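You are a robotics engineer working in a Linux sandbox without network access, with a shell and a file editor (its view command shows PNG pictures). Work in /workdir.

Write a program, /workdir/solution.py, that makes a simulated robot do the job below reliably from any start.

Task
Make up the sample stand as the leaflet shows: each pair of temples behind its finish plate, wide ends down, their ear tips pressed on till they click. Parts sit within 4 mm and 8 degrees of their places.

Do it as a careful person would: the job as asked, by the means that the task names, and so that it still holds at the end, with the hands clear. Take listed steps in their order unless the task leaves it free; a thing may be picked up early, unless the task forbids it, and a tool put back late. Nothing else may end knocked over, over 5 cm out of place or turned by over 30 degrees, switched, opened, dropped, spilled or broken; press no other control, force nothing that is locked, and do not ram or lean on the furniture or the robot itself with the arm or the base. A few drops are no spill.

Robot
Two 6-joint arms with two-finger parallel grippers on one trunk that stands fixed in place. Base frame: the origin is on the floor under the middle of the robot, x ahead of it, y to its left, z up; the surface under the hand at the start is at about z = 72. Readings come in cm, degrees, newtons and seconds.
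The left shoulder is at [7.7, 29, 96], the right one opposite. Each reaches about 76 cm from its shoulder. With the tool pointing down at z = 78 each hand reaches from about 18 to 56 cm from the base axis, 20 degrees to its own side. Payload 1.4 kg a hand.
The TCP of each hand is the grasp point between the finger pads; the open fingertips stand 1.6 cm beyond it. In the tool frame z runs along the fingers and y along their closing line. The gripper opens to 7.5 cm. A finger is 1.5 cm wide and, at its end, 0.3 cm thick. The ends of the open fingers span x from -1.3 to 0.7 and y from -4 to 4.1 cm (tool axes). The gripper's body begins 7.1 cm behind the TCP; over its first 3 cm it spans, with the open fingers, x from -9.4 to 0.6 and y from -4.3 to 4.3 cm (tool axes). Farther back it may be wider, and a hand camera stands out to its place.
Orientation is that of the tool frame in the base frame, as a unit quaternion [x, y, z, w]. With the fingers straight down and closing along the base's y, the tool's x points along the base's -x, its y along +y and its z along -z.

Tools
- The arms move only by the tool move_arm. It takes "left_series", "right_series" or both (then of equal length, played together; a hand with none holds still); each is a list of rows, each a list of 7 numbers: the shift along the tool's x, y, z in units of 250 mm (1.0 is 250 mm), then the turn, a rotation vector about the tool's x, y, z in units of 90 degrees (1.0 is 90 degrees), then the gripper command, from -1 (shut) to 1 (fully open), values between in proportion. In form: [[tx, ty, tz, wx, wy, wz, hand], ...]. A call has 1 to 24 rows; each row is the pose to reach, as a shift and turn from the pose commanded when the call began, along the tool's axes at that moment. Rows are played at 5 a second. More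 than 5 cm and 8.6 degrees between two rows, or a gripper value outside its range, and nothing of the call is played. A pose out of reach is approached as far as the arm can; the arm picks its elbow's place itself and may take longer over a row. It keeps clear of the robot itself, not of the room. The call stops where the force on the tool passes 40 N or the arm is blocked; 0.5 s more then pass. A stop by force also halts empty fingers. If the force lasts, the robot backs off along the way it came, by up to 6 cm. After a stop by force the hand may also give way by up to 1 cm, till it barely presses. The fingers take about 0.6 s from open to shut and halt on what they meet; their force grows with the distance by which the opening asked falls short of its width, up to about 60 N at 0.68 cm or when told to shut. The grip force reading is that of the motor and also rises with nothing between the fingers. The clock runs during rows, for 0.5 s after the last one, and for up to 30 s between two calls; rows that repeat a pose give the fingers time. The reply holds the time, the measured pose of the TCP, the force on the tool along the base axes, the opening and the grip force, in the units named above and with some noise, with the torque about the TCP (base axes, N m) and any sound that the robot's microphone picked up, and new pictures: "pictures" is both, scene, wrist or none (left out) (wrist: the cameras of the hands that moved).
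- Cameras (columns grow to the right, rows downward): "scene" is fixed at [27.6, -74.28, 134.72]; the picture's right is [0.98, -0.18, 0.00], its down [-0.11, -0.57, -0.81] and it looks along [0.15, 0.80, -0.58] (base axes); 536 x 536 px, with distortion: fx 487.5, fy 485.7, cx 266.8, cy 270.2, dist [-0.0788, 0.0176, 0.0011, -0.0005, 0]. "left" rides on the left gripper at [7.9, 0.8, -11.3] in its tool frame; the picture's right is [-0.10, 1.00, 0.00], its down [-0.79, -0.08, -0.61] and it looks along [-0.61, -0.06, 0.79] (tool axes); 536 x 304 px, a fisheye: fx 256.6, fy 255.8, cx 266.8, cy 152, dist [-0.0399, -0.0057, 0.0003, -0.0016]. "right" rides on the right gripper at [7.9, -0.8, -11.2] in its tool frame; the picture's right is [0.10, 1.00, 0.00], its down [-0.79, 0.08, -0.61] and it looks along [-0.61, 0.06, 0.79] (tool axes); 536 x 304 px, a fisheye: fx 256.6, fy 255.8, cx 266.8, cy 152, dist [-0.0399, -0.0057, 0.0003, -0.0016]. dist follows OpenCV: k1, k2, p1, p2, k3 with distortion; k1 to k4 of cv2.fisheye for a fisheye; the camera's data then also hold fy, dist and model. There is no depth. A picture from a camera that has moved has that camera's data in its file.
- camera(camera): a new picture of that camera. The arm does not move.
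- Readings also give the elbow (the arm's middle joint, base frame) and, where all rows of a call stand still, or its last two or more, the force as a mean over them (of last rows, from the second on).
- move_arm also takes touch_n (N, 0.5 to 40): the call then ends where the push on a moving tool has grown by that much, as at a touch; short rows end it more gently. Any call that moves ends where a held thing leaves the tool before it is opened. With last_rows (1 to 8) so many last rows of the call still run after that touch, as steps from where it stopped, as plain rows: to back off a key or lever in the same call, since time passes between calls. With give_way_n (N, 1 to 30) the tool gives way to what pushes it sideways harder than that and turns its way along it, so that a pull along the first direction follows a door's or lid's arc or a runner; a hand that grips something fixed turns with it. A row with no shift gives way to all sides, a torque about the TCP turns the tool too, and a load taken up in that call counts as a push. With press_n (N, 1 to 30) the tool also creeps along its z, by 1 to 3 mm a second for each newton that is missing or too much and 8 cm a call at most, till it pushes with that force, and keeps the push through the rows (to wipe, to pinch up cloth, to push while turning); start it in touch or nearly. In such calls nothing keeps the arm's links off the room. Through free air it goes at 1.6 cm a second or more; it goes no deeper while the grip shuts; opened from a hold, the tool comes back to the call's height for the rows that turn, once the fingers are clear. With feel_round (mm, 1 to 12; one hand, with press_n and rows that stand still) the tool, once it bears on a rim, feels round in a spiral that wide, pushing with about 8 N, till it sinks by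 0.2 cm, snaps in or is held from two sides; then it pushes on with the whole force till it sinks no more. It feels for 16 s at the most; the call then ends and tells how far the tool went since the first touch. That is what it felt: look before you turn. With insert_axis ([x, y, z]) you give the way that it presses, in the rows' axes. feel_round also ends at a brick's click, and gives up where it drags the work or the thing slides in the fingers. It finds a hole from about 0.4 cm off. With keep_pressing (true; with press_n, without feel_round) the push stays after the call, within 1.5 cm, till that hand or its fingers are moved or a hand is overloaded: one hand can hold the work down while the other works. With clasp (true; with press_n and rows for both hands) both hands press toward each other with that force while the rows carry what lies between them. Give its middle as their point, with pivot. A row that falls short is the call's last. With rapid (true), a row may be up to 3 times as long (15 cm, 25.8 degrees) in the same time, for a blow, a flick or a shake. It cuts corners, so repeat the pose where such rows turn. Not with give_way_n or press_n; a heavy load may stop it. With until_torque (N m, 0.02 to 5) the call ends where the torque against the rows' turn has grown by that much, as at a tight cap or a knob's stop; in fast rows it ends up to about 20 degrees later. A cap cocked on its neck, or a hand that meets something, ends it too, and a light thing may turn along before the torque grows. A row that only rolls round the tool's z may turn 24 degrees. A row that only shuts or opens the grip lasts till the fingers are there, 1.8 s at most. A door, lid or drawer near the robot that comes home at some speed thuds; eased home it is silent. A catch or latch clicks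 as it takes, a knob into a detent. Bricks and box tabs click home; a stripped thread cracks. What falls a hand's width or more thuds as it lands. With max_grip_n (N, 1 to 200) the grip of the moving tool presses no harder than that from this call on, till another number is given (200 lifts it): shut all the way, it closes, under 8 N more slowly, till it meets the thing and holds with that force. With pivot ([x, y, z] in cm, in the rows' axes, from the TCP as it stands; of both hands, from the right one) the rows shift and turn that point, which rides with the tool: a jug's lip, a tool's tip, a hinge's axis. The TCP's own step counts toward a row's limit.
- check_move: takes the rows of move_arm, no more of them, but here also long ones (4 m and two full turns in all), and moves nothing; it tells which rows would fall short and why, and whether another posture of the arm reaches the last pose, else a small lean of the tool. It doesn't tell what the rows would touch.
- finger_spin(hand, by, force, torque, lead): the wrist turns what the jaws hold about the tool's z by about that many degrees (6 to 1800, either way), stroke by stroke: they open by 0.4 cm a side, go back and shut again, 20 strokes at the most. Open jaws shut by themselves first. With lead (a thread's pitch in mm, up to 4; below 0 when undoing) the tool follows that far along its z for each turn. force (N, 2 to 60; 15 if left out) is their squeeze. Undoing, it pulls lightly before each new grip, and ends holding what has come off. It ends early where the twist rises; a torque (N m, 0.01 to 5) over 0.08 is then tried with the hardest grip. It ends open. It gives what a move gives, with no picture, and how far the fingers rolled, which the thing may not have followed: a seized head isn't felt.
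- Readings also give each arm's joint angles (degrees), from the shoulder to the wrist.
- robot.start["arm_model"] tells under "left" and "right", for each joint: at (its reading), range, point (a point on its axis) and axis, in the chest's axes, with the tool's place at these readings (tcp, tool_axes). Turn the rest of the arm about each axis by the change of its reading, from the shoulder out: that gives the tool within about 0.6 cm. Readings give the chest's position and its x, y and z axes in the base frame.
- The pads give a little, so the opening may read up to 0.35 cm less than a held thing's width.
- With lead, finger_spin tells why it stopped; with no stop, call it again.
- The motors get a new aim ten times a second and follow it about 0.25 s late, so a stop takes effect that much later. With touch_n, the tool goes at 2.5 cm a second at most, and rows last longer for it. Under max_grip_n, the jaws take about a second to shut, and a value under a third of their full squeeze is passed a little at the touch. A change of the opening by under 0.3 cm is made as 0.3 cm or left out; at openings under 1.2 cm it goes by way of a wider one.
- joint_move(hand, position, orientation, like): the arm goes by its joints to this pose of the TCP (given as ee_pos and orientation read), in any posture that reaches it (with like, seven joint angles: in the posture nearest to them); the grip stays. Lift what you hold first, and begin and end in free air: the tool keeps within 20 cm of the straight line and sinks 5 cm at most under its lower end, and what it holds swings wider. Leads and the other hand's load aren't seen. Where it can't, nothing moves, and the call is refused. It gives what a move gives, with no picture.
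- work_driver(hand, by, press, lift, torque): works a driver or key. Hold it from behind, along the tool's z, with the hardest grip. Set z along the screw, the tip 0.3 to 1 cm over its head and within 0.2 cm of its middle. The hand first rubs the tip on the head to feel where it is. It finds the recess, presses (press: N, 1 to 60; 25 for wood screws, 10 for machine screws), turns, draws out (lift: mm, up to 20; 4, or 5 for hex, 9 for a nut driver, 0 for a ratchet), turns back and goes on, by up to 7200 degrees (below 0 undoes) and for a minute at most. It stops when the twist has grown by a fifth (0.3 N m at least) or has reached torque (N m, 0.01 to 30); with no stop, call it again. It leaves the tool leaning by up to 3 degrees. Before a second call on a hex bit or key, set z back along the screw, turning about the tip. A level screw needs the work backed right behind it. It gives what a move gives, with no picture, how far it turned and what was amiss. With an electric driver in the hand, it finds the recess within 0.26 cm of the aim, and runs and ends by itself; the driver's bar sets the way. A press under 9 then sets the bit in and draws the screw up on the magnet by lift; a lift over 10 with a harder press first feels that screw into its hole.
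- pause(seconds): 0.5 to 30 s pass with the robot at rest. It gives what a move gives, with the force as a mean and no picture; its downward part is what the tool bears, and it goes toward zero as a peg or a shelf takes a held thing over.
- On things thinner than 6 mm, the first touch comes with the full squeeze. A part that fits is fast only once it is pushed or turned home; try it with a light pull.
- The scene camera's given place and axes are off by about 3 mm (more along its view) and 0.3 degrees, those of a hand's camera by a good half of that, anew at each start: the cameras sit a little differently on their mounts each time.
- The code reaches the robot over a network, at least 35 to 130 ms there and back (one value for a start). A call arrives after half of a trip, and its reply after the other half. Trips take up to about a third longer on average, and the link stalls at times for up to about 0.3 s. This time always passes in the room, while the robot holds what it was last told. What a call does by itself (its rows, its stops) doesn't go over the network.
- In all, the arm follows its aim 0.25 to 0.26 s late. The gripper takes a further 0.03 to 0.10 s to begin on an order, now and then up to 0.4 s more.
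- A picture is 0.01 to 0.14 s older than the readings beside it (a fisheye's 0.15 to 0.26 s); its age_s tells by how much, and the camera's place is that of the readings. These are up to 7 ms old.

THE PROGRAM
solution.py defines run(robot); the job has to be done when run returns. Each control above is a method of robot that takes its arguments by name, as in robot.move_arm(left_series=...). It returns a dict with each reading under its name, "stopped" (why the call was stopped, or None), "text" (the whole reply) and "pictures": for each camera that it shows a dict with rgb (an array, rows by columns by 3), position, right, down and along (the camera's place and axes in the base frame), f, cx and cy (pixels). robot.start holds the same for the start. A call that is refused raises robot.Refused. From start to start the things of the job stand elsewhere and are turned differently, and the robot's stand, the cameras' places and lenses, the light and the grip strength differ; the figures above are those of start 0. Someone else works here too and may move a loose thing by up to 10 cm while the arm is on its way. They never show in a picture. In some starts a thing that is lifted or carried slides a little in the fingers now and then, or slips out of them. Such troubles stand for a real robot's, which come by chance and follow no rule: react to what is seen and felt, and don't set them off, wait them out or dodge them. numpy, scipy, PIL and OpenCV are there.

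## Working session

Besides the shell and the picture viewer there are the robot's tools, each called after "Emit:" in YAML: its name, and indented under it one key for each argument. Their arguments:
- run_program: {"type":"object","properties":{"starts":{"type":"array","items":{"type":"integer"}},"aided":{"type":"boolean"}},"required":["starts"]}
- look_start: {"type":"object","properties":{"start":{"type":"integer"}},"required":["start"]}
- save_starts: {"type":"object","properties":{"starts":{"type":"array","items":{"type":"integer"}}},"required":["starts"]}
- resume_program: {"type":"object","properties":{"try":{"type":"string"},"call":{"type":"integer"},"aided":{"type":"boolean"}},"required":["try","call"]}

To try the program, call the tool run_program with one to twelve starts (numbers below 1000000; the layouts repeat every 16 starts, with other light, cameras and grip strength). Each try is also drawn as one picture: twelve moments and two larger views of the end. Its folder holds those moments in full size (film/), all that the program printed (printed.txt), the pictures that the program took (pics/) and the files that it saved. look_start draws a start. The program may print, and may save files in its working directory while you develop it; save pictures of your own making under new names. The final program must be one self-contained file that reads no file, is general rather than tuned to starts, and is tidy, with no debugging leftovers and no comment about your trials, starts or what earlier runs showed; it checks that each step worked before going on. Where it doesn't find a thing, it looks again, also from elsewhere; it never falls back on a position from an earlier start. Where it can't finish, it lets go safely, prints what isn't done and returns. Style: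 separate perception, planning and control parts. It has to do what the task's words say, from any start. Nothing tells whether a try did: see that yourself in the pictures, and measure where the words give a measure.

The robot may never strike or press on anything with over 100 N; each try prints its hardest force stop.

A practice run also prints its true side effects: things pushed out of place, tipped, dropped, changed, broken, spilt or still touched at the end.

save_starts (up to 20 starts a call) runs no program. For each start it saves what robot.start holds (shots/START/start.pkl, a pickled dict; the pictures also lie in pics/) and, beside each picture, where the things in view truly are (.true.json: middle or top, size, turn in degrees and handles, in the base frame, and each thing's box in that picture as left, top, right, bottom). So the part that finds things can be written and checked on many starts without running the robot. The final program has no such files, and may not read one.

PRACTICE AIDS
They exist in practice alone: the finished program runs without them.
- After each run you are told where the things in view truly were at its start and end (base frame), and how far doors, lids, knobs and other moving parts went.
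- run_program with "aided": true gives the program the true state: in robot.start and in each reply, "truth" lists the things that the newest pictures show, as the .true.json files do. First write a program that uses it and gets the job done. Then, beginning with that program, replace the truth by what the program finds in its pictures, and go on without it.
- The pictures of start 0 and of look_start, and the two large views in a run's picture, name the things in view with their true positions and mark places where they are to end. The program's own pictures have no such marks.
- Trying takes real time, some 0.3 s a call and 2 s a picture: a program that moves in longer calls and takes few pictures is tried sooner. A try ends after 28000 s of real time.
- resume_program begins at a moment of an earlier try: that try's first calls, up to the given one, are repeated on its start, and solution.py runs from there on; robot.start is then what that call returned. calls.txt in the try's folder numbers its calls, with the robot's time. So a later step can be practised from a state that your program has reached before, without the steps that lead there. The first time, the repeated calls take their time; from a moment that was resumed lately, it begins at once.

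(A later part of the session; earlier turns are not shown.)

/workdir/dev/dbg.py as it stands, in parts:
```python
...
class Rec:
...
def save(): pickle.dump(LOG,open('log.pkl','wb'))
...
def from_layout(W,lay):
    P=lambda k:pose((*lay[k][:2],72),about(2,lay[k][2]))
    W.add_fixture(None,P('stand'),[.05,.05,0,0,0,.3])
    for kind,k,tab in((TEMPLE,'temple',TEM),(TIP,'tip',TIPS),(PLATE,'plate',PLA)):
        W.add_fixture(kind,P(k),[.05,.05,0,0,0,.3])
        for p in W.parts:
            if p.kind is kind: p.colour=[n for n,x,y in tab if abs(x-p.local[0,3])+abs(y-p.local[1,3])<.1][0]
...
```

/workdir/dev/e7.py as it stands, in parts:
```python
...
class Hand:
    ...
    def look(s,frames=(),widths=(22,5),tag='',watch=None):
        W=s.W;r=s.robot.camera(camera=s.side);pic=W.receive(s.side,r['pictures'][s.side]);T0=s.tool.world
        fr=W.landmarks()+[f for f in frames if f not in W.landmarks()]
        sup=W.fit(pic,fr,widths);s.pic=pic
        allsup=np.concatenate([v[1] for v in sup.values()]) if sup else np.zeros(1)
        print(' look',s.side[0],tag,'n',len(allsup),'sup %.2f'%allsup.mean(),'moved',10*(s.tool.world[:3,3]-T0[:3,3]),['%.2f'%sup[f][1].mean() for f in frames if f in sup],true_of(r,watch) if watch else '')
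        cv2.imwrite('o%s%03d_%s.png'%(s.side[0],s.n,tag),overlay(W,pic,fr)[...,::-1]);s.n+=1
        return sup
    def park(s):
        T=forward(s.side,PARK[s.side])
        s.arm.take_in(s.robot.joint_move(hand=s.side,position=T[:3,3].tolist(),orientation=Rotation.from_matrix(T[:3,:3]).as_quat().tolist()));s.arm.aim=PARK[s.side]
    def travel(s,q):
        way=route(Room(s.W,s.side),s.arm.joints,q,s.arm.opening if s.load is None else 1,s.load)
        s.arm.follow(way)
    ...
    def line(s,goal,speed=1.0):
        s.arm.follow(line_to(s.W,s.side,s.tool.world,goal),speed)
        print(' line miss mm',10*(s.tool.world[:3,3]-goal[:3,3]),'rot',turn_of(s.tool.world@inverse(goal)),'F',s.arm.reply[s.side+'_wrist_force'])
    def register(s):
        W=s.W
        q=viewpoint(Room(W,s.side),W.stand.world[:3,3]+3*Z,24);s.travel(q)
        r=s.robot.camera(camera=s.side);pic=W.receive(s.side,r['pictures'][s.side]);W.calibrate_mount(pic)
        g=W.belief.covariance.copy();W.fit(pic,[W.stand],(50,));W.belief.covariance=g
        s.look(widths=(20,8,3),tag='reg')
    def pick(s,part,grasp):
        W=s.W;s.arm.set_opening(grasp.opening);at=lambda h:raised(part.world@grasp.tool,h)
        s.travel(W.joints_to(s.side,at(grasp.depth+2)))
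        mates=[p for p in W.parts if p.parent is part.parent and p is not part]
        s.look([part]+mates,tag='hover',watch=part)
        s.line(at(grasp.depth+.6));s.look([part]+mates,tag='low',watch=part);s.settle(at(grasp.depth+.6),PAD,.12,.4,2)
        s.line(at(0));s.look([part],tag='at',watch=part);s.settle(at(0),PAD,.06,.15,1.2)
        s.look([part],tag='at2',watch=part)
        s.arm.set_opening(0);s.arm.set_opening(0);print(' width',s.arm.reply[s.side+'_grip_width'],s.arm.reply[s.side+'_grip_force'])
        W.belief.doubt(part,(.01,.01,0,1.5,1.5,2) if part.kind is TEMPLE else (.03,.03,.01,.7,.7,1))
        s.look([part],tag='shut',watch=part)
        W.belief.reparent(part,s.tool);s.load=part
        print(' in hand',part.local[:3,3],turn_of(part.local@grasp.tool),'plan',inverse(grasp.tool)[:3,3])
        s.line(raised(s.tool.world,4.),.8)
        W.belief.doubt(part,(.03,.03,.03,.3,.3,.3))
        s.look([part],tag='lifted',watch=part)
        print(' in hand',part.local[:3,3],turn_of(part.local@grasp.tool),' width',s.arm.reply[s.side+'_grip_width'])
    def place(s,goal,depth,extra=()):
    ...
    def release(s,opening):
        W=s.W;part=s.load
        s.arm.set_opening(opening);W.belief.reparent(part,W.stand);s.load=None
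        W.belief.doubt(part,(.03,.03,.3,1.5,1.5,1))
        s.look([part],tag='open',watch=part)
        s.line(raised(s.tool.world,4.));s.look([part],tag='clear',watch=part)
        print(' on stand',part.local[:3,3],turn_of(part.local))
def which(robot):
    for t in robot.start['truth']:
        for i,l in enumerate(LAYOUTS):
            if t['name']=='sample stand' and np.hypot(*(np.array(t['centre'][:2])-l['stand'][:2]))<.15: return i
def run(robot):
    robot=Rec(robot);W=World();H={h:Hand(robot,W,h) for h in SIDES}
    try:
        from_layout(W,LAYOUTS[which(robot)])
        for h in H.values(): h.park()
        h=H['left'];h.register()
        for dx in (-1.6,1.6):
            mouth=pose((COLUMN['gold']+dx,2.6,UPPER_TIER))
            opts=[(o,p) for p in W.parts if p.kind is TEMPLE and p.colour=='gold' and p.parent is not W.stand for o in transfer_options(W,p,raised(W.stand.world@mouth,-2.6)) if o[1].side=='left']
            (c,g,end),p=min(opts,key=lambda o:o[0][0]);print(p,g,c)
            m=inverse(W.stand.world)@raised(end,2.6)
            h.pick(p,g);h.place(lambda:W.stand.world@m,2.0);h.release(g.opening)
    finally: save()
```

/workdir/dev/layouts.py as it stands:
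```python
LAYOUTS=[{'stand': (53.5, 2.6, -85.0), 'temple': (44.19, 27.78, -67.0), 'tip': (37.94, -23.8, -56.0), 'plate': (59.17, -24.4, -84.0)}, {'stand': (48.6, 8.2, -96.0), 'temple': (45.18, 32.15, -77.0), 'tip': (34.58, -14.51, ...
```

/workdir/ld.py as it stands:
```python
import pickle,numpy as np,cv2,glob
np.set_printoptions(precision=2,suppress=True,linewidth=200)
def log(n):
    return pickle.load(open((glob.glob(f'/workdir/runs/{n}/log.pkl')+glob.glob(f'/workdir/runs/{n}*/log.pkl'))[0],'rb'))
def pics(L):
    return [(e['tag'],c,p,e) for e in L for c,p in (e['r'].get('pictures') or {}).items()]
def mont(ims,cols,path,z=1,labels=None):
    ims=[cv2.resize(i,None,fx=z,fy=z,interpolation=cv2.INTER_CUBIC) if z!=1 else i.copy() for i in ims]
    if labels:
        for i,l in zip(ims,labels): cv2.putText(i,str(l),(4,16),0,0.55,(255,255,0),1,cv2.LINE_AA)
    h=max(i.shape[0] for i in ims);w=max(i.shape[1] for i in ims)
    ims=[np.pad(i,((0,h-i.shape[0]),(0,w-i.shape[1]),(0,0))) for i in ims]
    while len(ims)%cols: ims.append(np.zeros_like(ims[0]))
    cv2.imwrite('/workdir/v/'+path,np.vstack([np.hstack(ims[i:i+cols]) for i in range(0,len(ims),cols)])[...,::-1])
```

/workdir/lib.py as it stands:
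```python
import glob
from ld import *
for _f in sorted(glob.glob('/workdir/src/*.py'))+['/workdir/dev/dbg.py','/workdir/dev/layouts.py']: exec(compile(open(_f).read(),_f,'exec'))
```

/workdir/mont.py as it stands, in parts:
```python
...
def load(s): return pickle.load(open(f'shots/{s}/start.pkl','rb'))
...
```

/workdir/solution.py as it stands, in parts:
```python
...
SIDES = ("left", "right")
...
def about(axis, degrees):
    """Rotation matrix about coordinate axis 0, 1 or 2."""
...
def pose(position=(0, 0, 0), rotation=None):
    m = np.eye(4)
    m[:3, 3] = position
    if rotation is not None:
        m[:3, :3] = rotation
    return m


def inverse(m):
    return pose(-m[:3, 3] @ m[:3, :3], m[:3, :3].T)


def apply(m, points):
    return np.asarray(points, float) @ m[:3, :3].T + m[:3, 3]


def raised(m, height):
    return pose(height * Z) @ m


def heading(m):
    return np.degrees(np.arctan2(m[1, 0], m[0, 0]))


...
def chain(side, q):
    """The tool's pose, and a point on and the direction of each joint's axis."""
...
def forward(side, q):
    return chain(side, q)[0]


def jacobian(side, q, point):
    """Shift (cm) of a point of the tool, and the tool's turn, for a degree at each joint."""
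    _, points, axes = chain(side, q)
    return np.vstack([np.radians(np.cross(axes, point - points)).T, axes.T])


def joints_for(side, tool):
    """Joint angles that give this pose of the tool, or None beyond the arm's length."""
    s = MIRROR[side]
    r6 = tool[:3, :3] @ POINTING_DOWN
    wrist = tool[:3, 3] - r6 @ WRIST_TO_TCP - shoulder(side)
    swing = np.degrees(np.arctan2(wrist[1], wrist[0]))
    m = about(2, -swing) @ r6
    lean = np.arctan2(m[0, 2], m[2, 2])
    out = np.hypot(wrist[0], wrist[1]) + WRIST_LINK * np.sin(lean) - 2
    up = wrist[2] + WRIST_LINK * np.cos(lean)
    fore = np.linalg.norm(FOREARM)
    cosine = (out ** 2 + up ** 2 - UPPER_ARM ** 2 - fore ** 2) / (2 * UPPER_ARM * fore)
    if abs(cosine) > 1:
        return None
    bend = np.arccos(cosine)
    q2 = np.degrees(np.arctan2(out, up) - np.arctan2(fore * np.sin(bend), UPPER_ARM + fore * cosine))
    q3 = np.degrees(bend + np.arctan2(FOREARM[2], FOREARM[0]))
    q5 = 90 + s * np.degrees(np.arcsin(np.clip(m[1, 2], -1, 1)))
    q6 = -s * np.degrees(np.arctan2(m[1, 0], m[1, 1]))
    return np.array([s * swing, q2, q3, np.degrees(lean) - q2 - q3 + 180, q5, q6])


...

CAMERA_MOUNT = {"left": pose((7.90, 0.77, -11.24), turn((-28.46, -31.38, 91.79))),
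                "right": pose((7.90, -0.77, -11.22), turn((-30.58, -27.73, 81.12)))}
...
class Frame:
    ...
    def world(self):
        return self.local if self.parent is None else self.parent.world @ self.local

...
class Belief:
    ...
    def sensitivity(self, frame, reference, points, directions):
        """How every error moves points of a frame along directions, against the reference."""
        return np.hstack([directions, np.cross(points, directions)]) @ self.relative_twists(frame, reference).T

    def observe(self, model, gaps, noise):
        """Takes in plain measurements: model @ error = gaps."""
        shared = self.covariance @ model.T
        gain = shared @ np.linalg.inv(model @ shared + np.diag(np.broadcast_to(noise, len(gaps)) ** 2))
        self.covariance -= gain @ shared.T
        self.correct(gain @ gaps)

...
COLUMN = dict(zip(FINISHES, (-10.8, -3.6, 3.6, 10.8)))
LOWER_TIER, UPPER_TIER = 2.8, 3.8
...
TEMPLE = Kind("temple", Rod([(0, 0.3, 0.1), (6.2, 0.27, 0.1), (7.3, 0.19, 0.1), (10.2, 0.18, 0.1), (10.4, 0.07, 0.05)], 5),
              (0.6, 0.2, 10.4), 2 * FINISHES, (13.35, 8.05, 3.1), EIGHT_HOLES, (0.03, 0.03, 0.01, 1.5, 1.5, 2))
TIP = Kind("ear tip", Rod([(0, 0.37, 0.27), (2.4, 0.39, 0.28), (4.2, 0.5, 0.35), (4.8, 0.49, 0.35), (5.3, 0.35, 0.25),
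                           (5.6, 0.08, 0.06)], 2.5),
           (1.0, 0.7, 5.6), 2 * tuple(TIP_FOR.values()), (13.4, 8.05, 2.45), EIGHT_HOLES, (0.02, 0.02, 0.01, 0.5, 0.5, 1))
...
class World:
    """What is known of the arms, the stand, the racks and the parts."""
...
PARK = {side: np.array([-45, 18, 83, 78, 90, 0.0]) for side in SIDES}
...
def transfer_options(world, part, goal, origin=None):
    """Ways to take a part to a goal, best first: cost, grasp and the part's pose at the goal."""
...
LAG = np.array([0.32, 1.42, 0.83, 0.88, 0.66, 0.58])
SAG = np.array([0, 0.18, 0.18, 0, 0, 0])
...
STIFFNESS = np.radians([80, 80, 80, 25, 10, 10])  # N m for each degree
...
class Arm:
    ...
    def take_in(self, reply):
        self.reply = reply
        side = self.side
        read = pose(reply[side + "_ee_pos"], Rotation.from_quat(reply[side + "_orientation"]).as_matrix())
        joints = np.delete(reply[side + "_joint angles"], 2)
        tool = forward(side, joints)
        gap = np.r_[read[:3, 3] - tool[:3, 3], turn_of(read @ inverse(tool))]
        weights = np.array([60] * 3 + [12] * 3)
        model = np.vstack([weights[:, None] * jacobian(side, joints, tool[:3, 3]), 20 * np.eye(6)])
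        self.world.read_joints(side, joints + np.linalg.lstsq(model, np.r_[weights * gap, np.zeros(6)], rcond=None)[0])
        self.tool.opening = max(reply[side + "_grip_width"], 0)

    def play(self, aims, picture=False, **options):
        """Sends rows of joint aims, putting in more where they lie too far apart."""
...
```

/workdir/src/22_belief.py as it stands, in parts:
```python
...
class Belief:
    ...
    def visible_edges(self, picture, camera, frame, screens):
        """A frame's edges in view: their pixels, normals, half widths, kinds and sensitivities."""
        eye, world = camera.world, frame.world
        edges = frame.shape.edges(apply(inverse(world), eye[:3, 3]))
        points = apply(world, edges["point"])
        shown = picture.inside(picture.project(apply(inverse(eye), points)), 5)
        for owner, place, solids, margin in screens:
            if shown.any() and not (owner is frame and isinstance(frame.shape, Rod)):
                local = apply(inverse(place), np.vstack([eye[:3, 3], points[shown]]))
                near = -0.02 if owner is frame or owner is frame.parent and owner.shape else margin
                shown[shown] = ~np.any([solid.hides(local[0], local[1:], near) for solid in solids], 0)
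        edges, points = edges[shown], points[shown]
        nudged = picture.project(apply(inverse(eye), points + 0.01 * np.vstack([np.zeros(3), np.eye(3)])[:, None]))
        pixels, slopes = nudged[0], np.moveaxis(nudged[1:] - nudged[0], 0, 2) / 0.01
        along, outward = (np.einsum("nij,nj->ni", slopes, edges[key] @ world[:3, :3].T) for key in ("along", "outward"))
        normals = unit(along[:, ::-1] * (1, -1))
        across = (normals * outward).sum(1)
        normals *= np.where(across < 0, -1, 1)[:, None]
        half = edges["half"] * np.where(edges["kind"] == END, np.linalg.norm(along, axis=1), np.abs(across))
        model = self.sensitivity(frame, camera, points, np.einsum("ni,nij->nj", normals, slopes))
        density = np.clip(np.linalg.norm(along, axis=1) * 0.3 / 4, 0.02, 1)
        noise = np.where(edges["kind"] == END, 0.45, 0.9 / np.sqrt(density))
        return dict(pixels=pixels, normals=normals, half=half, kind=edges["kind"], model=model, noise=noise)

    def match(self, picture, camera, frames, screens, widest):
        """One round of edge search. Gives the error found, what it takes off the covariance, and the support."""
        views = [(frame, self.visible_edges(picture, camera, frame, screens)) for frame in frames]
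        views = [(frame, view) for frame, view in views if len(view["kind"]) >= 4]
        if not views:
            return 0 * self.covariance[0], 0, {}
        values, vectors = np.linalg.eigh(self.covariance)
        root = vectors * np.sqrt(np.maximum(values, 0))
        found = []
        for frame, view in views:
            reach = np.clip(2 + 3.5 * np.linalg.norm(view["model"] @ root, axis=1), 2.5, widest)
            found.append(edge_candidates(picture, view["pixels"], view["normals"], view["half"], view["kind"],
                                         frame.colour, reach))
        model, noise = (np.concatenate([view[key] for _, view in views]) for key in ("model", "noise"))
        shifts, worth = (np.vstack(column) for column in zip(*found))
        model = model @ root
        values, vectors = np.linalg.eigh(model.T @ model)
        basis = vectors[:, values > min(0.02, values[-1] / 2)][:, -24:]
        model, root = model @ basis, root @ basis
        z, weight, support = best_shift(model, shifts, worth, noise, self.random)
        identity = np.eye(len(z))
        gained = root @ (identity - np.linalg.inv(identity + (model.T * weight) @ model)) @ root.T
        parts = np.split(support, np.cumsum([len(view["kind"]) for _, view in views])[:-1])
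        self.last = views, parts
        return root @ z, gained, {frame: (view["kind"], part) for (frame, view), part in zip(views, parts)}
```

```bash
cd /workdir && python - <<'EOF'
s=open('src/22_belief.py').read()
s=s.replace("near = -0.02 if owner is frame or owner is frame.parent and owner.shape else margin","near = -0.02 if owner and owner in (frame, frame.parent) else margin")
s=s.replace("        self.last = views, parts\n","")
open('src/22_belief.py','w').write(s)
EOF
cat > fake.py <<'EOF'
"""dry-run robot: exact kinematics with deadband, blank pictures"""
import pickle,numpy as np,sys,os,copy
from scipy.spatial.transform import Rotation
S={};exec(compile(open('/workdir/solution.py').read(),'solution.py','exec'),S)
class Fake:
    class Refused(Exception): pass
    def __init__(s,n):
        import json
        s.start=pickle.load(open(f'/workdir/shots/{n}/start.pkl','rb'));s.start['truth']=json.load(open(f'/workdir/shots/{n}/pics/000_scene.true.json'))['things']
        s.q={h:np.delete(s.start[h+'_joint angles'],2) for h in S['SIDES']};s.cmd={h:S['forward'](h,s.q[h]) for h in s.q};s.w={h:7.5 for h in s.q};s.t=0
    def reply(s):
        r=dict(stopped=None,text='',pictures={},clock=s.t,truth=s.start['truth'])
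        for h,q in s.q.items():
            T=S['forward'](h,q);r[h+'_ee_pos']=T[:3,3].tolist();r[h+'_orientation']=Rotation.from_matrix(T[:3,:3]).as_quat().tolist();r[h+'_joint angles']=np.insert(q,2,0).tolist()
            r[h+'_grip_width']=max(s.w[h],.3);r[h+'_grip_force']=0;r[h+'_wrist_force']=[0,0,0];r[h+'_moment']=[0,0,0]
        return r
    def move_arm(s,**kw):
        for h in s.q:
            rows=kw.get(h+'_series')
            if not rows: continue
            assert len(rows)<=24;base=s.cmd[h]
            for r in rows:
                T=base@S['pose'](np.array(r[:3])*25,S['turn'](np.array(r[3:6])*90));d=S['inverse'](s.cmd[h])@T
                assert np.linalg.norm(d[:3,3])<=5 and np.linalg.norm(S['turn_of'](d))<=8.6 and -1<=r[6]<=1
                s.cmd[h]=T;a=S['joints_for'](h,T);s.w[h]=(r[6]+1)*3.75;s.t+=.2
                if a is None: print('short');continue
                g=a+S['SAG']-s.q[h];s.q[h]=s.q[h]+np.sign(g)*np.maximum(abs(g)-S['LAG'],0)*np.where(abs(g)>4*S['LAG'],1,.6)
        s.t+=.5;return s.reply()
    def joint_move(s,hand,position,orientation,like=None):
        s.cmd[hand]=S['pose'](position,Rotation.from_quat(orientation).as_matrix());s.q[hand]=S['joints_for'](hand,s.cmd[hand]);return s.reply()
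    def pause(s,seconds): s.t+=seconds;return s.reply()
    def camera(s,camera):
        p=dict(s.start['pictures'][camera])
        if camera in s.q:
            T=S['forward'](camera,s.q[camera])@S['CAMERA_MOUNT'][camera];p.update(position=T[:3,3],right=T[:3,0],down=T[:3,1],along=T[:3,2],rgb=np.full_like(p['rgb'],100))
        return dict(pictures={camera:p},text='',truth=s.start['truth'])
os.makedirs('/tmp/fake',exist_ok=True);os.chdir('/tmp/fake');S['run'](Fake(int(sys.argv[1])))
EOF
cat src/*.py dev/dbg.py dev/layouts.py dev/e7.py > solution.py; time python fake.py 3 | tail -20
```

```text
 in hand [ 4.1  -0.01  8.67] [0.02 0.08 0.  ] plan [ 4.02 -0.    8.62]
 line miss mm [ 0.02  0.   -0.62] rot [-0.  0.  0.] F [0, 0, 0]
 look l lifted n 309 sup 0.00 moved [ 0. -0.  0.] ['0.00'] true-est [-0.13 -0.02 -3.94] tilt 2 (est 0.0) yaw -85.0 (est -85) z [73.2, 83.6]
 in hand [ 4.1  -0.01  8.67] [0.02 0.08 0.  ]  width 0.3
 look l over n 452 sup 0.00 moved [-0. -0. -0.] ['0.00'] true-est [-7.2  14.9  -4.62] tilt 2 (est 0.0) yaw -85.0 (est -90) z [73.2, 83.6]
 line miss mm [ 0.01 -0.02  0.48] rot [-0.01 -0.   -0.  ] F [0, 0, 0]
 look l low n 465 sup 0.00 moved [ 0.  0. -0.] ['0.00'] true-est [-7.2  14.9  -3.25] tilt 2 (est 0.0) yaw -85.0 (est -90) z [73.2, 83.6]
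 settle 3 steps e 0.8 miss mm [-0.12  0.19 -0.52] rot [-0.05  0.17  0.87]
 look l low2 n 446 sup 0.00 moved [ 0. -0.  0.] ['0.00'] true-est [-7.2  14.88 -2.9 ] tilt 2 (est 0.2) yaw -85.0 (est -89) z [73.2, 83.6]
 settle 0 steps e 0.7 miss mm [-0.12  0.19 -0.02] rot [-0.05  0.17  0.87]
 in hand [ 4.1  -0.01  8.67]
 settle 1 steps e 1.6 miss mm [ 0.77 -0.11 -0.16] rot [-0.04  0.22  0.87]
 settle 1 steps e 1.2 miss mm [-0.42  0.05  0.83] rot [0.   0.56 1.01]
 look l in n 463 sup 0.00 moved [-0. -0. -0.] ['0.00'] true-est [-7.21 14.9  -2.18] tilt 2 (est 0.6) yaw -85.0 (est -89) z [73.2, 83.6]
 line miss mm [0.03 0.   0.42] rot [0.   0.01 0.03] F [0, 0, 0]
 look l down n 487 sup 0.00 moved [ 0. -0.  0.] ['0.00'] true-est [-7.2  14.9  -0.64] tilt 2 (est 0.0) yaw -85.0 (est -90) z [73.2, 83.6]
 look l open n 496 sup 0.00 moved [0. 0. 0.] ['0.00'] true-est [-7.2  14.9  -0.64] tilt 2 (est 0.0) yaw -85.0 (est -90) z [73.2, 83.6]
 line miss mm [-0.08  0.03 -0.79] rot [ 0.01  0.03 -0.  ] F [0, 0, 0]
 look l clear n 456 sup 0.00 moved [-0. -0.  0.] ['0.00'] true-est [-7.2  14.9  -0.64] tilt 2 (est 0.0) yaw -85.0 (est -90) z [73.2, 83.6]
 on stand [-9.2   2.6   1.84] [-0.01  0.    0.03]
real	0m8.247s
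user	0m14.668s
sys	0m0.122s
```

Emit:
run_program:
  starts: [3]
  aided: true

```text
start 3: the program ran to its end; ended at 86 s after 73 calls; force stops 0; side effects: none; picture: runs/014_start3/film.png
truly, at the start (base frame, cm): sample stand middle [52.1, 5.8, 73.9], turned -90.0 degrees; gold finish plate middle [56.8, -17.2, 74.8], turned -114.0 degrees; gold temple middle [51.2, 33.4, 78.4], turned -85.0 degrees; gold temple middle [47.5, 29.9, 78.4], turned -85.0 degrees; nickel finish plate middle [53.1, -15.5, 74.8], turned -114.0 degrees; nickel temple middle [47.4, 36.3, 78.4], turned -85.0 degrees; nickel temple middle [51.8, 27.0, 78.4], turned -85.0 degrees; copper finish plate middle [54.5, -22.1, 74.8], turned -114.0 degrees; copper temple middle [47.8, 26.7, 78.4], turned -85.0 degrees; copper temple middle [51.0, 36.6, 78.4], turned -85.0 degrees; black finish plate middle [50.9, -20.4, 74.8], turned -114.0 degrees; black temple middle [51.5, 30.2, 78.4], turned -85.0 degrees; black temple middle [47.6, 33.1, 78.4], turned -85.0 degrees; brown ear tip middle [39.0, -17.2, 76.0], turned -98.0 degrees; brown ear tip middle [42.5, -21.0, 76.0], turned -98.0 degrees; blue ear tip middle [43.4, -14.6, 76.0], turned -98.0 degrees
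truly, at the end (base frame, cm): sample stand middle [52.1, 5.8, 73.9], turned -90.0 degrees; gold finish plate middle [56.8, -17.2, 74.8], turned -114.0 degrees; gold temple middle [54.6, 15.0, 79.2], turned -89.0 degrees; gold temple middle [54.4, 18.2, 79.2], turned -90.0 degrees; nickel finish plate middle [53.1, -15.5, 74.8], turned -114.0 degrees; nickel temple middle [47.4, 36.3, 78.4], turned -85.0 degrees; nickel temple middle [51.8, 27.0, 78.4], turned -85.0 degrees; copper finish plate middle [54.5, -22.1, 74.8], turned -114.0 degrees; copper temple middle [47.8, 26.7, 78.4], turned -85.0 degrees; copper temple middle [51.0, 36.6, 78.4], turned -85.0 degrees; black finish plate middle [50.9, -20.4, 74.8], turned -114.0 degrees; black temple middle [51.5, 30.2, 78.4], turned -85.0 degrees; black temple middle [47.6, 33.1, 78.4], turned -85.0 degrees; brown ear tip middle [39.0, -17.2, 76.0], turned -98.0 degrees; brown ear tip middle [42.5, -21.0, 76.0], turned -98.0 degrees; blue ear tip middle [43.4, -14.6, 76.0], turned -98.0 degrees
 [-0.02  0.16 -0.  ] F [0.3, 0.1, -0.6]
 look l at n 310 sup 0.54 moved [ 0.59 -0.28 -0.32] ['0.93'] true-est [-0.05 -0.14  0.  ] tilt 2 (est 1.7) yaw -85.0 (est -85) z [73.2, 83.6]
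 settle 4 steps e 1.0 miss mm [ 0.43  0.05 -0.27] rot [-0.45  0.47 -0.21]
 look l at2 n 323 sup 0.52 moved [ 0.09 -0.31 -0.19] ['0.88'] true-est [-0.05 -0.14  0.  ] tilt 2 (est 1.8) yaw -85.0 (est -85) z [73.2, 83.6]
 width 0.2 56.2
 look l shut n 314 sup 0.51 moved [ 0.39 -0.42 -0.21] [] true-est [ 0.06 -0.14  0.  ] tilt 2 (est 1.8) yaw -85.0 (est -85) z [73.2, 83.6]
 in hand [3.98 0.05 8.62] [-0.59 -0.48 -0.08] plan [ 4.02 -0.    8.62]
 line miss mm [-0.3  -0.62  0.74] rot [ 0.11 -0.02 -0.04] F [0.2, 0.0, 0.6]
 look l lifted n 311 sup 0.57 moved [-0.48  0.49  0.19] ['0.73'] true-est [-0.06 -0.11 -0.01] tilt 2 (est 1.7) yaw -85.0 (est -85) z [77.3, 87.7]
 in hand [3.98 0.01 8.63] [-0.34 -0.48 -0.19]  width 0.2
 look l over n 514 sup 0.54 moved [-1.48 -2.37 -0.27] ['0.64'] true-est [-0.21  0.02  0.05] tilt 0 (est 0.5) yaw -90.0 (est -90) z [77.5, 87.9]
 line miss mm [-1.95  1.78  0.64] rot [-0.    0.02  0.09] F [-1.5, 0.1, -0.2]
 look l low n 472 sup 0.56 moved [0.62 1.06 0.62] ['0.62'] true-est [-0.19 -0.05  0.07] tilt 0 (est 0.1) yaw -89.0 (est -89) z [76.6, 87.0]
 settle 3 steps e 0.4 miss mm [ 0.12 -0.   -0.1 ] rot [-0.37 -0.09 -0.26]
 look l low2 n 491 sup 0.53 moved [-0.04 -0.   -0.4 ] ['0.57'] true-est [-0.17  0.01  0.08] tilt 1 (est 0.4) yaw -90.0 (est -90) z [76.2, 86.6]
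 settle 1 steps e 0.9 miss mm [0.32 0.01 0.05] rot [-0.5  -0.15  0.82]
 in hand [ 3.95 -0.01  8.63]
 settle 1 steps e 1.2 miss mm [-0.07 -0.34 -1.01] rot [-0.38  0.1   0.78]
 settle 1 steps e 2.7 miss mm [ 1.28 -0.42  0.5 ] rot [-0.36  0.01  0.49]
 look l in n 466 sup 0.52 moved [0.19 0.33 0.47] ['0.56'] true-est [-0.18  0.02  0.08] tilt 1 (est 0.6) yaw -89.0 (est -89) z [75.5, 85.9]
 line miss mm [ 1.24 -0.22  0.91] rot [-0.13 -0.03  0.15] F [-5.0, 1.8, -0.3]
 look l down n 480 sup 0.51 moved [0.02 0.27 0.34] ['0.57'] true-est [-0.06 -0.03  0.06] tilt 0 (est 0.2) yaw -89.0 (est -89) z [74.0, 84.4]
 look l open n 492 sup 0.51 moved [-0.22 -0.49 -0.14] ['0.65'] true-est [-0.08 -0.01  0.07] tilt 0 (est 0.3) yaw -89.0 (est -89) z [74.0, 84.4]
 line miss mm [ 0.61  0.55 -2.54] rot [0.15 0.07 0.05] F [1.1, -1.1, -1.1]
 look l clear n 456 sup 0.55 moved [-0.58 -0.52 -0.4 ] ['0.68'] true-est [-0.07 -0.    0.05] tilt 0 (est 0.4) yaw -89.0 (est -89) z [74.0, 84.4]
 on stand [-9.2   2.75  1.95] [0.29 0.22 0.34]
```

```bash
cd /workdir && cat runs/014_start3/printed.txt | cut -c1-210
```

```text
 look l reg n 830 sup 0.60 moved [-0.41 -0.43 -0.34] [] 
gold temple left hand, yaw 90, pitch 24 1.1528590329970587
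 look l hover n 772 sup 0.61 moved [-0.7   3.74  3.5 ] ['0.84', '0.35', '0.93', '0.76', '0.92', '0.96', '0.91', '0.55'] true-est [-0.06 -0.12  0.  ] tilt 2 (est 1.4) yaw -85.0 (est -85) z [73.2, 83.6]
 line miss mm [-0.37  0.29 -0.63] rot [-0.07  0.17 -0.05] F [-0.3, 0.6, -0.7]
 look l low n 834 sup 0.61 moved [-0.04 -1.44 -0.75] ['0.78', '0.44', '0.93', '0.90', '0.64', '0.90', '0.90', '0.65'] true-est [-0.03 -0.12  0.  ] tilt 2 (est 1.7) yaw -85.0 (est -85) z [73.2, 83.6]
 settle 2 steps e 0.8 miss mm [ 0.44 -0.64 -1.28] rot [-0.04  0.29  0.02]
 line miss mm [ 0.02 -0.79 -0.36] rot [-0.05  0.22  0.  ] F [-2.1, 0.1, -0.7]
 look l at n 621 sup 0.59 moved [ 0.1  -0.73  0.01] ['0.82'] true-est [-0.03 -0.13  0.  ] tilt 2 (est 1.7) yaw -85.0 (est -85) z [73.2, 83.6]
 settle 1 steps e 1.0 miss mm [ 0.27 -0.45 -0.26] rot [ 0.34 -0.01  0.02]
 look l at2 n 607 sup 0.59 moved [-0.06  0.52 -0.14] ['0.81'] true-est [-0.03 -0.14  0.  ] tilt 2 (est 1.6) yaw -85.0 (est -85) z [73.2, 83.6]
 width 0.2 56.1
 look l shut n 595 sup 0.59 moved [-0.02 -0.27 -0.08] ['0.84'] true-est [-0.03 -0.19  0.  ] tilt 2 (est 1.8) yaw -85.0 (est -85) z [73.2, 83.6]
 in hand [ 3.42 -0.05  8.84] [ 0.76  0.13 -0.29] plan [ 3.43 -0.    8.88]
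 line miss mm [-0.8   0.04  1.33] rot [ 0.13 -0.16 -0.03] F [-3.5, 0.0, -1.5]
 look l lifted n 609 sup 0.58 moved [-0.34 -0.11  0.74] ['0.86'] true-est [-0.12 -0.09 -0.01] tilt 2 (est 1.8) yaw -85.0 (est -85) z [77.4, 87.8]
 in hand [ 3.39 -0.01  8.85] [ 0.26  0.07 -0.05]  width 0.2
 look l over n 536 sup 0.58 moved [-0.42 -2.5  -0.93] ['0.63'] true-est [-0.22  0.    0.07] tilt 1 (est 0.8) yaw -90.0 (est -90) z [77.4, 87.8]
 line miss mm [0.78 0.95 2.99] rot [ 0.09 -0.08  0.02] F [2.9, -0.5, 0.8]
 look l low n 456 sup 0.59 moved [0.41 1.31 0.69] ['0.61'] true-est [-0.18 -0.06  0.14] tilt 1 (est 0.3) yaw -90.0 (est -89) z [76.9, 87.3]
 settle 3 steps e 2.0 miss mm [-0.22  0.06 -2.18] rot [-0.12  0.59  0.12]
 look l low2 n 486 sup 0.57 moved [ 0.26 -0.15 -0.12] ['0.60'] true-est [-0.15 -0.04  0.07] tilt 0 (est 0.6) yaw -89.0 (est -89) z [76.0, 86.4]
 settle 0 steps e 1.7 miss mm [-0.34 -0.05 -1.74] rot [-0.13  0.56  0.24]
 in hand [ 3.41 -0.02  8.86]
 settle 0 steps e 1.9 miss mm [-0.34 -0.05  2.26] rot [-0.13  0.56  0.24]
 settle 1 steps e 2.8 miss mm [ 1.24 -0.17  0.55] rot [ 0.05  0.62 -0.03]
 look l in n 472 sup 0.57 moved [ 0.16 -0.13  0.13] ['0.58'] true-est [-0.1  -0.01  0.1 ] tilt 0 (est 0.5) yaw -90.0 (est -90) z [75.5, 85.9]
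 line miss mm [ 1.38 -0.7   3.01] rot [-0.07 -0.29 -0.08] F [2.6, -0.4, 0.2]
 look l down n 450 sup 0.56 moved [0.06 0.57 0.12] ['0.56'] true-est [-0.17 -0.02  0.09] tilt 1 (est 0.3) yaw -90.0 (est -90) z [74.2, 84.6]
 look l open n 461 sup 0.56 moved [-0.11 -0.23 -0.1 ] ['0.66'] true-est [-0.13 -0.01  0.31] tilt 2 (est 2.2) yaw -90.0 (est -90) z [74.0, 84.4]
 line miss mm [ 0.62  0.28 -1.36] rot [ 0.07  0.05 -0.  ] F [2.6, -0.9, -0.8]
 look l clear n 457 sup 0.60 moved [-0.19 -0.38 -0.3 ] ['0.72'] true-est [-0.02 -0.02  0.21] tilt 2 (est 3.3) yaw -90.0 (est -90) z [74.0, 84.4]
 on stand [-12.37   2.8    1.79] [ 3.26 -0.1   0.01]
gold temple left hand, yaw 90, pitch 28 1.4528201157104006
 look l hover n 453 sup 0.64 moved [-1.07  2.96  0.1 ] ['0.91', '0.41', '0.91', '0.84', '0.92', '0.91', '0.13'] true-est [-0.05 -0.15  0.  ] tilt 2 (est 1.7) yaw -85.0 (est -86) z [73.2, 83.6]
 line miss mm [-0.07  1.5  -1.06] rot [0.01 0.4  0.28] F [1.3, -0.2, -0.6]
 look l low n 470 sup 0.65 moved [ 0.34 -0.56  0.19] ['0.94', '0.43', '0.92', '0.87', '0.90', '0.94', '0.18'] true-est [-0.06 -0.15  0.  ] tilt 2 (est 1.7) yaw -85.0 (est -86) z [73.2, 83.6]
 settle 1 steps e 0.5 miss mm [ 0.05 -0.4  -1.03] rot [-0.46  0.35 -0.3 ]
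 line miss mm [0.8  1.03 0.31] rot [-0.02  0.16 -0.  ] F [0.3, 0.1, -0.6]
 look l at n 310 sup 0.54 moved [ 0.59 -0.28 -0.32] ['0.93'] true-est [-0.05 -0.14  0.  ] tilt 2 (est 1.7) yaw -85.0 (est -85) z [73.2, 83.6]
 settle 4 steps e 1.0 miss mm [ 0.43  0.05 -0.27] rot [-0.45  0.47 -0.21]
 look l at2 n 323 sup 0.52 moved [ 0.09 -0.31 -0.19] ['0.88'] true-est [-0.05 -0.14  0.  ] tilt 2 (est 1.8) yaw -85.0 (est -85) z [73.2, 83.6]
 width 0.2 56.2
 look l shut n 314 sup 0.51 moved [ 0.39 -0.42 -0.21] [] true-est [ 0.06 -0.14  0.  ] tilt 2 (est 1.8) yaw -85.0 (est -85) z [73.2, 83.6]
 in hand [3.98 0.05 8.62] [-0.59 -0.48 -0.08] plan [ 4.02 -0.    8.62]
 line miss mm [-0.3  -0.62  0.74] rot [ 0.11 -0.02 -0.04] F [0.2, 0.0, 0.6]
 look l lifted n 311 sup 0.57 moved [-0.48  0.49  0.19] ['0.73'] true-est [-0.06 -0.11 -0.01] tilt 2 (est 1.7) yaw -85.0 (est -85) z [77.3, 87.7]
 in hand [3.98 0.01 8.63] [-0.34 -0.48 -0.19]  width 0.2
 look l over n 514 sup 0.54 moved [-1.48 -2.37 -0.27] ['0.64'] true-est [-0.21  0.02  0.05] tilt 0 (est 0.5) yaw -90.0 (est -90) z [77.5, 87.9]
 line miss mm [-1.95  1.78  0.64] rot [-0.    0.02  0.09] F [-1.5, 0.1, -0.2]
 look l low n 472 sup 0.56 moved [0.62 1.06 0.62] ['0.62'] true-est [-0.19 -0.05  0.07] tilt 0 (est 0.1) yaw -89.0 (est -89) z [76.6, 87.0]
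 settle 3 steps e 0.4 miss mm [ 0.12 -0.   -0.1 ] rot [-0.37 -0.09 -0.26]
 look l low2 n 491 sup 0.53 moved [-0.04 -0.   -0.4 ] ['0.57'] true-est [-0.17  0.01  0.08] tilt 1 (est 0.4) yaw -90.0 (est -90) z [76.2, 86.6]
 settle 1 steps e 0.9 miss mm [0.32 0.01 0.05] rot [-0.5  -0.15  0.82]
 in hand [ 3.95 -0.01  8.63]
 settle 1 steps e 1.2 miss mm [-0.07 -0.34 -1.01] rot [-0.38  0.1   0.78]
 settle 1 steps e 2.7 miss mm [ 1.28 -0.42  0.5 ] rot [-0.36  0.01  0.49]
 look l in n 466 sup 0.52 moved [0.19 0.33 0.47] ['0.56'] true-est [-0.18  0.02  0.08] tilt 1 (est 0.6) yaw -89.0 (est -89) z [75.5, 85.9]
 line miss mm [ 1.24 -0.22  0.91] rot [-0.13 -0.03  0.15] F [-5.0, 1.8, -0.3]
 look l down n 480 sup 0.51 moved [0.02 0.27 0.34] ['0.57'] true-est [-0.06 -0.03  0.06] tilt 0 (est 0.2) yaw -89.0 (est -89) z [74.0, 84.4]
 look l open n 492 sup 0.51 moved [-0.22 -0.49 -0.14] ['0.65'] true-est [-0.08 -0.01  0.07] tilt 0 (est 0.3) yaw -89.0 (est -89) z [74.0, 84.4]
 line miss mm [ 0.61  0.55 -2.54] rot [0.15 0.07 0.05] F [1.1, -1.1, -1.1]
 look l clear n 456 sup 0.55 moved [-0.58 -0.52 -0.4 ] ['0.68'] true-est [-0.07 -0.    0.05] tilt 0 (est 0.4) yaw -89.0 (est -89) z [74.0, 84.4]
 on stand [-9.2   2.75  1.95] [0.29 0.22 0.34]
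```

```bash
cd /workdir && ls runs/014_start3/*.png | head -40 | xargs -n1 basename | tr '\n' ' ' && python - <<'EOF'
from ld import *
fs=['ol001_hover','ol005_shut','ol009_low2','ol013_clear']
mont([cv2.imread(f'runs/014_start3/{f}.png')[40:560,200:900,::-1] for f in fs],2,'a.png',1,fs)
EOF
```

```text
film.png ol000_reg.png ol001_hover.png ol002_low.png ol003_at.png ol004_at2.png ol005_shut.png ol006_lifted.png ol007_over.png ol008_low.png ol009_low2.png ol010_in.png ol011_down.png ol012_open.png ol013_clear.png ol014_hover.png ol015_low.png ol016_at.png ol017_at2.png ol018_shut.png ol019_lifted.png ol020_over.png ol021_low.png ol022_low2.png ol023_in.png ol024_down.png ol025_open.png ol026_clear.png 
```

View /workdir/v/a.png

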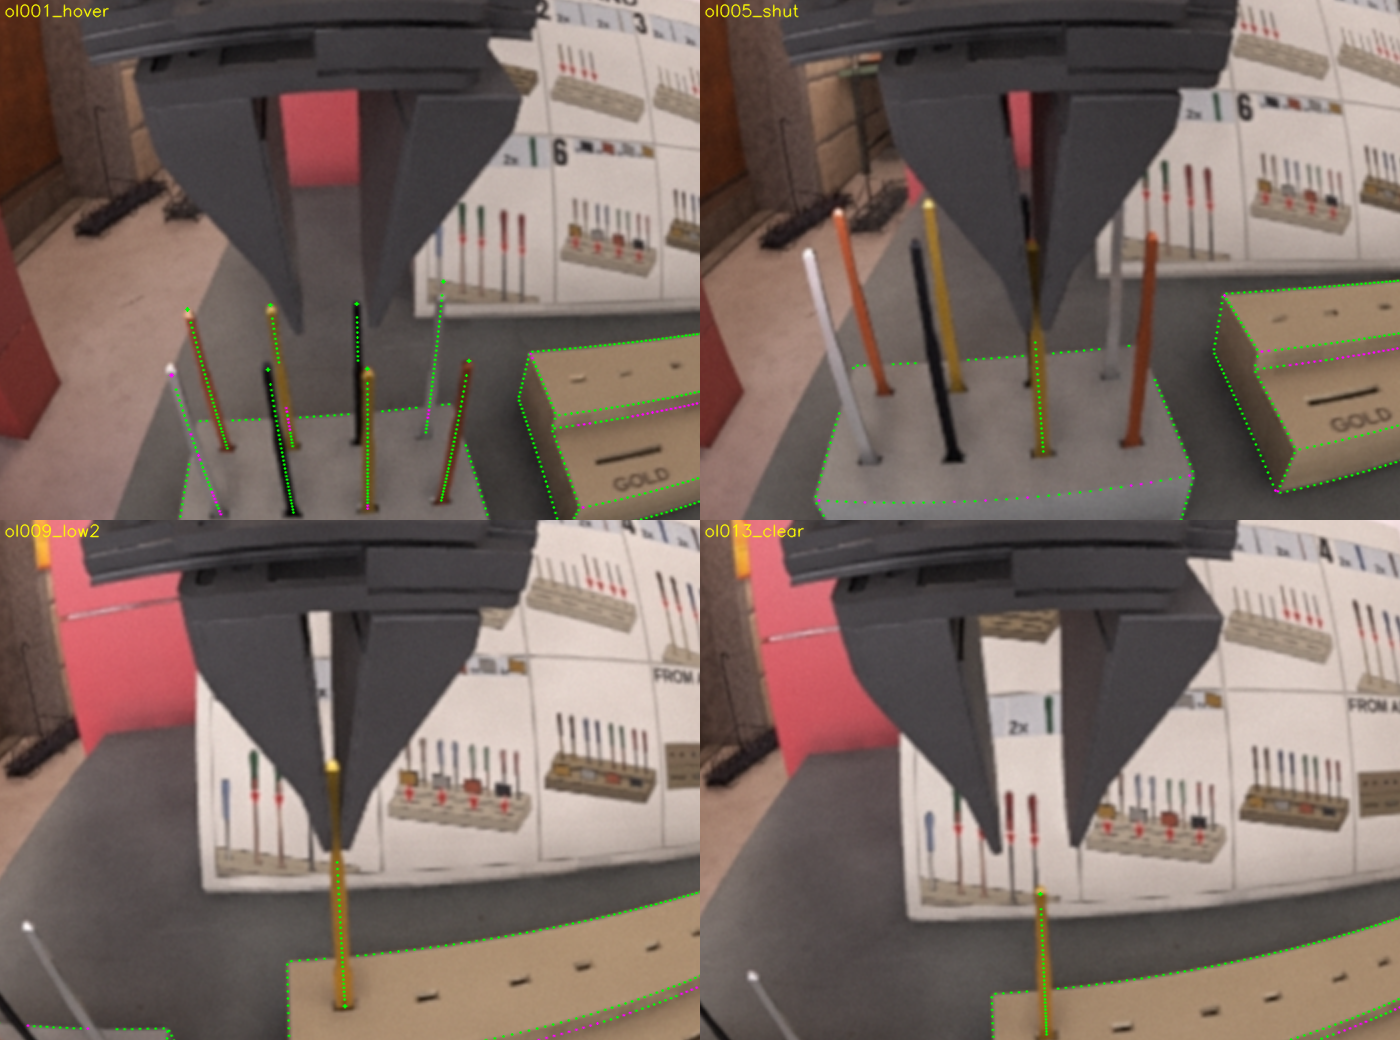

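```bash
cd /workdir
python - <<'EOF'
from lib import *
def taus(r,side):
    q=np.delete(r[side+'_joint angles'],2);T,P,A=chain(side,q);J=np.vstack([np.cross(A,(T[:3,3]-P)/100).T,A.T])
    return q,J.T@np.r_[r[side+'_wrist_force'],r[side+'_moment']]
for n in ('011_start3','011*','010*'):
  try: L=log(n)
  except Exception as e: print(n,e);continue
  D=[];Tq=[]
  for e in L:
    if 'cp' not in e or 'left_joint angles' not in e['r']: continue
    side=e['side'];q,t=taus(e['r'],side);a=joints_for(side,pose(e['cp'],e['cR']))
    if a is None or abs(a-q).max()>25: continue
    D.append(a-q);Tq.append(t)
  D=np.array(D);Tq=np.array(Tq);print(n,len(D))
  for j in range(6):
    p=np.polyfit(D[:,j],Tq[:,j],1);print(j,'kp Nm/rad %.1f'%np.degrees(p[0]),'off %.2f'%p[1],'res %.2f'%np.std(Tq[:,j]-np.polyval(p,D[:,j])),'range',D[:,j].min().round(1),D[:,j].max().round(1))
L=log('012_start3');D=[];Tq=[]
for e in L:
    q,t=taus({'left_joint angles':np.insert(e['q'],2,0),'left_wrist_force':e['F'],'left_moment':e['M']},'left');D.append(e['Q'][-1]-q);Tq.append(t)
D=np.array(D);Tq=np.array(Tq)
for j in range(6):
    p=np.polyfit(D[:,j],Tq[:,j],1);print(j,'kp Nm/rad %.1f'%np.degrees(p[0]),'off %.2f'%p[1],'res %.2f'%np.std(Tq[:,j]-np.polyval(p,D[:,j])),'range',D[:,j].min().round(1),D[:,j].max().round(1))
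EOF
```

```text
011_start3 list index out of range
011* 8
0 kp Nm/rad -72.2 off -0.32 res 0.13 range -0.3 1.8
1 kp Nm/rad -61.4 off -0.13 res 1.08 range -0.3 1.2
2 kp Nm/rad -133.1 off 0.73 res 0.58 range -1.0 2.0
3 kp Nm/rad -27.6 off 0.14 res 0.76 range -1.2 6.1
4 kp Nm/rad -7.6 off 0.09 res 0.08 range -0.8 0.4
5 kp Nm/rad -9.9 off 0.01 res 0.13 range -0.8 10.3
010* 8
0 kp Nm/rad -77.6 off -0.22 res 0.24 range -0.8 1.8
1 kp Nm/rad -38.7 off -0.45 res 1.16 range -0.1 1.2
2 kp Nm/rad -125.2 off 0.19 res 0.71 range -1.0 1.9
3 kp Nm/rad -29.0 off 0.26 res 0.75 range -1.1 6.2
4 kp Nm/rad -7.2 off 0.10 res 0.09 range -0.9 0.7
5 kp Nm/rad -10.3 off 0.02 res 0.13 range -0.8 10.4
0 kp Nm/rad -36.9 off 0.01 res 0.38 range -0.3 0.4
1 kp Nm/rad 15.4 off 0.18 res 0.53 range -1.1 0.9
2 kp Nm/rad -89.8 off -0.19 res 0.94 range -1.3 1.0
3 kp Nm/rad 13.5 off -0.04 res 0.81 range -0.9 1.2
4 kp Nm/rad 6.6 off -0.03 res 0.17 range -0.5 0.5
5 kp Nm/rad -8.5 off 0.01 res 0.11 range -0.5 0.6
```

```bash
cd /workdir && python - <<'EOF'
s=open('dev/e7.py').read()
i=s.index('def run(robot)')
open('dev/hand0.py','w').write(s[:i])
EOF
cat > dev/e8.py <<'EOF'
def taus(r,side):
    q=np.delete(r[side+'_joint angles'],2);T,P,A=chain(side,q);J=np.vstack([np.cross(A,(T[:3,3]-P)/100).T,A.T])
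    return J.T@np.r_[r[side+'_wrist_force'],r[side+'_moment']]
def run(robot):
    robot=Rec(robot);W=World();H={h:Hand(robot,W,h) for h in SIDES}
    try:
        from_layout(W,LAYOUTS[which(robot)])
        for h in H.values(): h.park()
        h=H['left'];h.register();T=[]
        D=[];Tq=[];q0=h.arm.joints
        for k in range(8):
            a=q0-SAG+.6*LAG*(-1)**k;h.arm.play([a]*6);D.append(a-h.arm.joints);Tq.append(taus(h.arm.reply,'left'))
        D=np.array(D);Tq=np.array(Tq);print('kp',[round(np.degrees(np.polyfit(D[:,j],Tq[:,j],1)[0]),1) for j in range(6)])
        for dx in (-1.6,1.6):
            mouth=pose((COLUMN['gold']+dx,2.55,UPPER_TIER))
            opts=[(o,p) for p in W.parts if p.kind is TEMPLE and p.colour=='gold' and p.parent is not W.stand for o in transfer_options(W,p,raised(W.stand.world@mouth,-1.8)) if o[1].side=='left']
            (c,g,end),p=min(opts,key=lambda o:o[0][0]);print(p,g,c)
            m=inverse(W.stand.world)@raised(end,1.8)
            h.pick(p,g);h.place(lambda:W.stand.world@m,1.7);h.release(g.opening);T.append(p)
            W.belief.observe(W.belief.sensitivity(p,W.stand,np.tile(p.world[:3,3],(3,1)),W.stand.world[:3,:3].T),np.r_[m[:2,3],2.0]-p.local[:3,3],.03)
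        h.travel(PARK['left']);h=H['right'];h.register();h.look(T,tag='temples',watch=T[0])
        print('MARK',robot.n)
        for t in T:
            top=lambda:pose(apply(t.world,(0,0,10.4)),about(2,heading(t.world)))
            W.parts.remove(t)
            opts=[(o,p) for p in W.parts if p.kind is TIP and p.colour=='brown' and p.parent is W.racks[TIP] for o in transfer_options(W,p,raised(top(),-3)) if o[1].side=='right']
            W.parts.append(t)
            (c,g,end),p=min(opts,key=lambda o:o[0][0]);print(p,g,c)
            flip=pose(rotation=about(2,heading(end)-heading(t.world)))
            h.pick(p,g);h.place(lambda:top()@flip,1.2,T);h.look([t],tag='temple',watch=t)
            for F in (4,8,12,16,20,25,30):
                q=h.arm.joints;J=jacobian('right',q,apply(forward('right',q),p.local[:3,3]))
                dq=np.degrees(J[2])*(-F/100)/STIFFNESS
                h.arm.play([q-SAG+np.sign(dq)*LAG*np.minimum(1,abs(dq)/LAG)+dq*k for k in (.3,.6,1,1,1,1)]);r=h.arm.reply
                print('press',F,'dq',dq,'moved',10*(apply(forward('right',h.arm.joints),p.local[:3,3])-apply(forward('right',q),p.local[:3,3])),'F',r['right_wrist_force'],r['right_grip_width'],[l for l in r['text'].split('\n') if 'ound' in l or 'lick' in l],[k for k in r if 'ound' in k])
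                h.arm.play([h.arm.joints-SAG]*2)
                h.look([p],tag='pressed',watch=p)
                if 'click' in r['text']: print(r['text']);break
            h.release(g.opening)
    finally: save()
EOF
cat src/*.py dev/dbg.py dev/layouts.py dev/hand0.py dev/e8.py > solution.py; time python fake.py 3 | tail -5
```

```text
 look l clear n 453 sup 0.00 moved [-0.  0.  0.] ['0.00'] true-est [-7.23 14.93 -1.21] tilt 2 (est 0.3) yaw -85.0 (est -90) z [73.2, 83.6]
 on stand [-9.16  2.66  2.41] [ 0.29 -0.1   0.03]
 look r reg n 594 sup 0.00 moved [ 0. -0. -0.] [] 
 look r temples n 649 sup 0.00 moved [ 0. -0. -0.] ['0.00', '0.00'] true-est [-7.16 11.7  -0.8 ] tilt 2 (est 0.2) yaw -85.0 (est -90) z [73.2, 83.6]
MARK 87Traceback (most recent call last):
  File "/workdir/fake.py", line 37, in <module>
    os.makedirs('/tmp/fake',exist_ok=True);os.chdir('/tmp/fake');S['run'](Fake(int(sys.argv[1])))
                                                                 ~~~~~~~~^^^^^^^^^^^^^^^^^^^^^^^^
  File "solution.py", line 1177, in run
    (c,g,end),p=min(opts,key=lambda o:o[0][0]);print(p,g,c)
                ~~~^^^^^^^^^^^^^^^^^^^^^^^^^^^
ValueError: min() iterable argument is empty

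real	0m9.089s
user	0m15.986s
sys	0m0.227s
```

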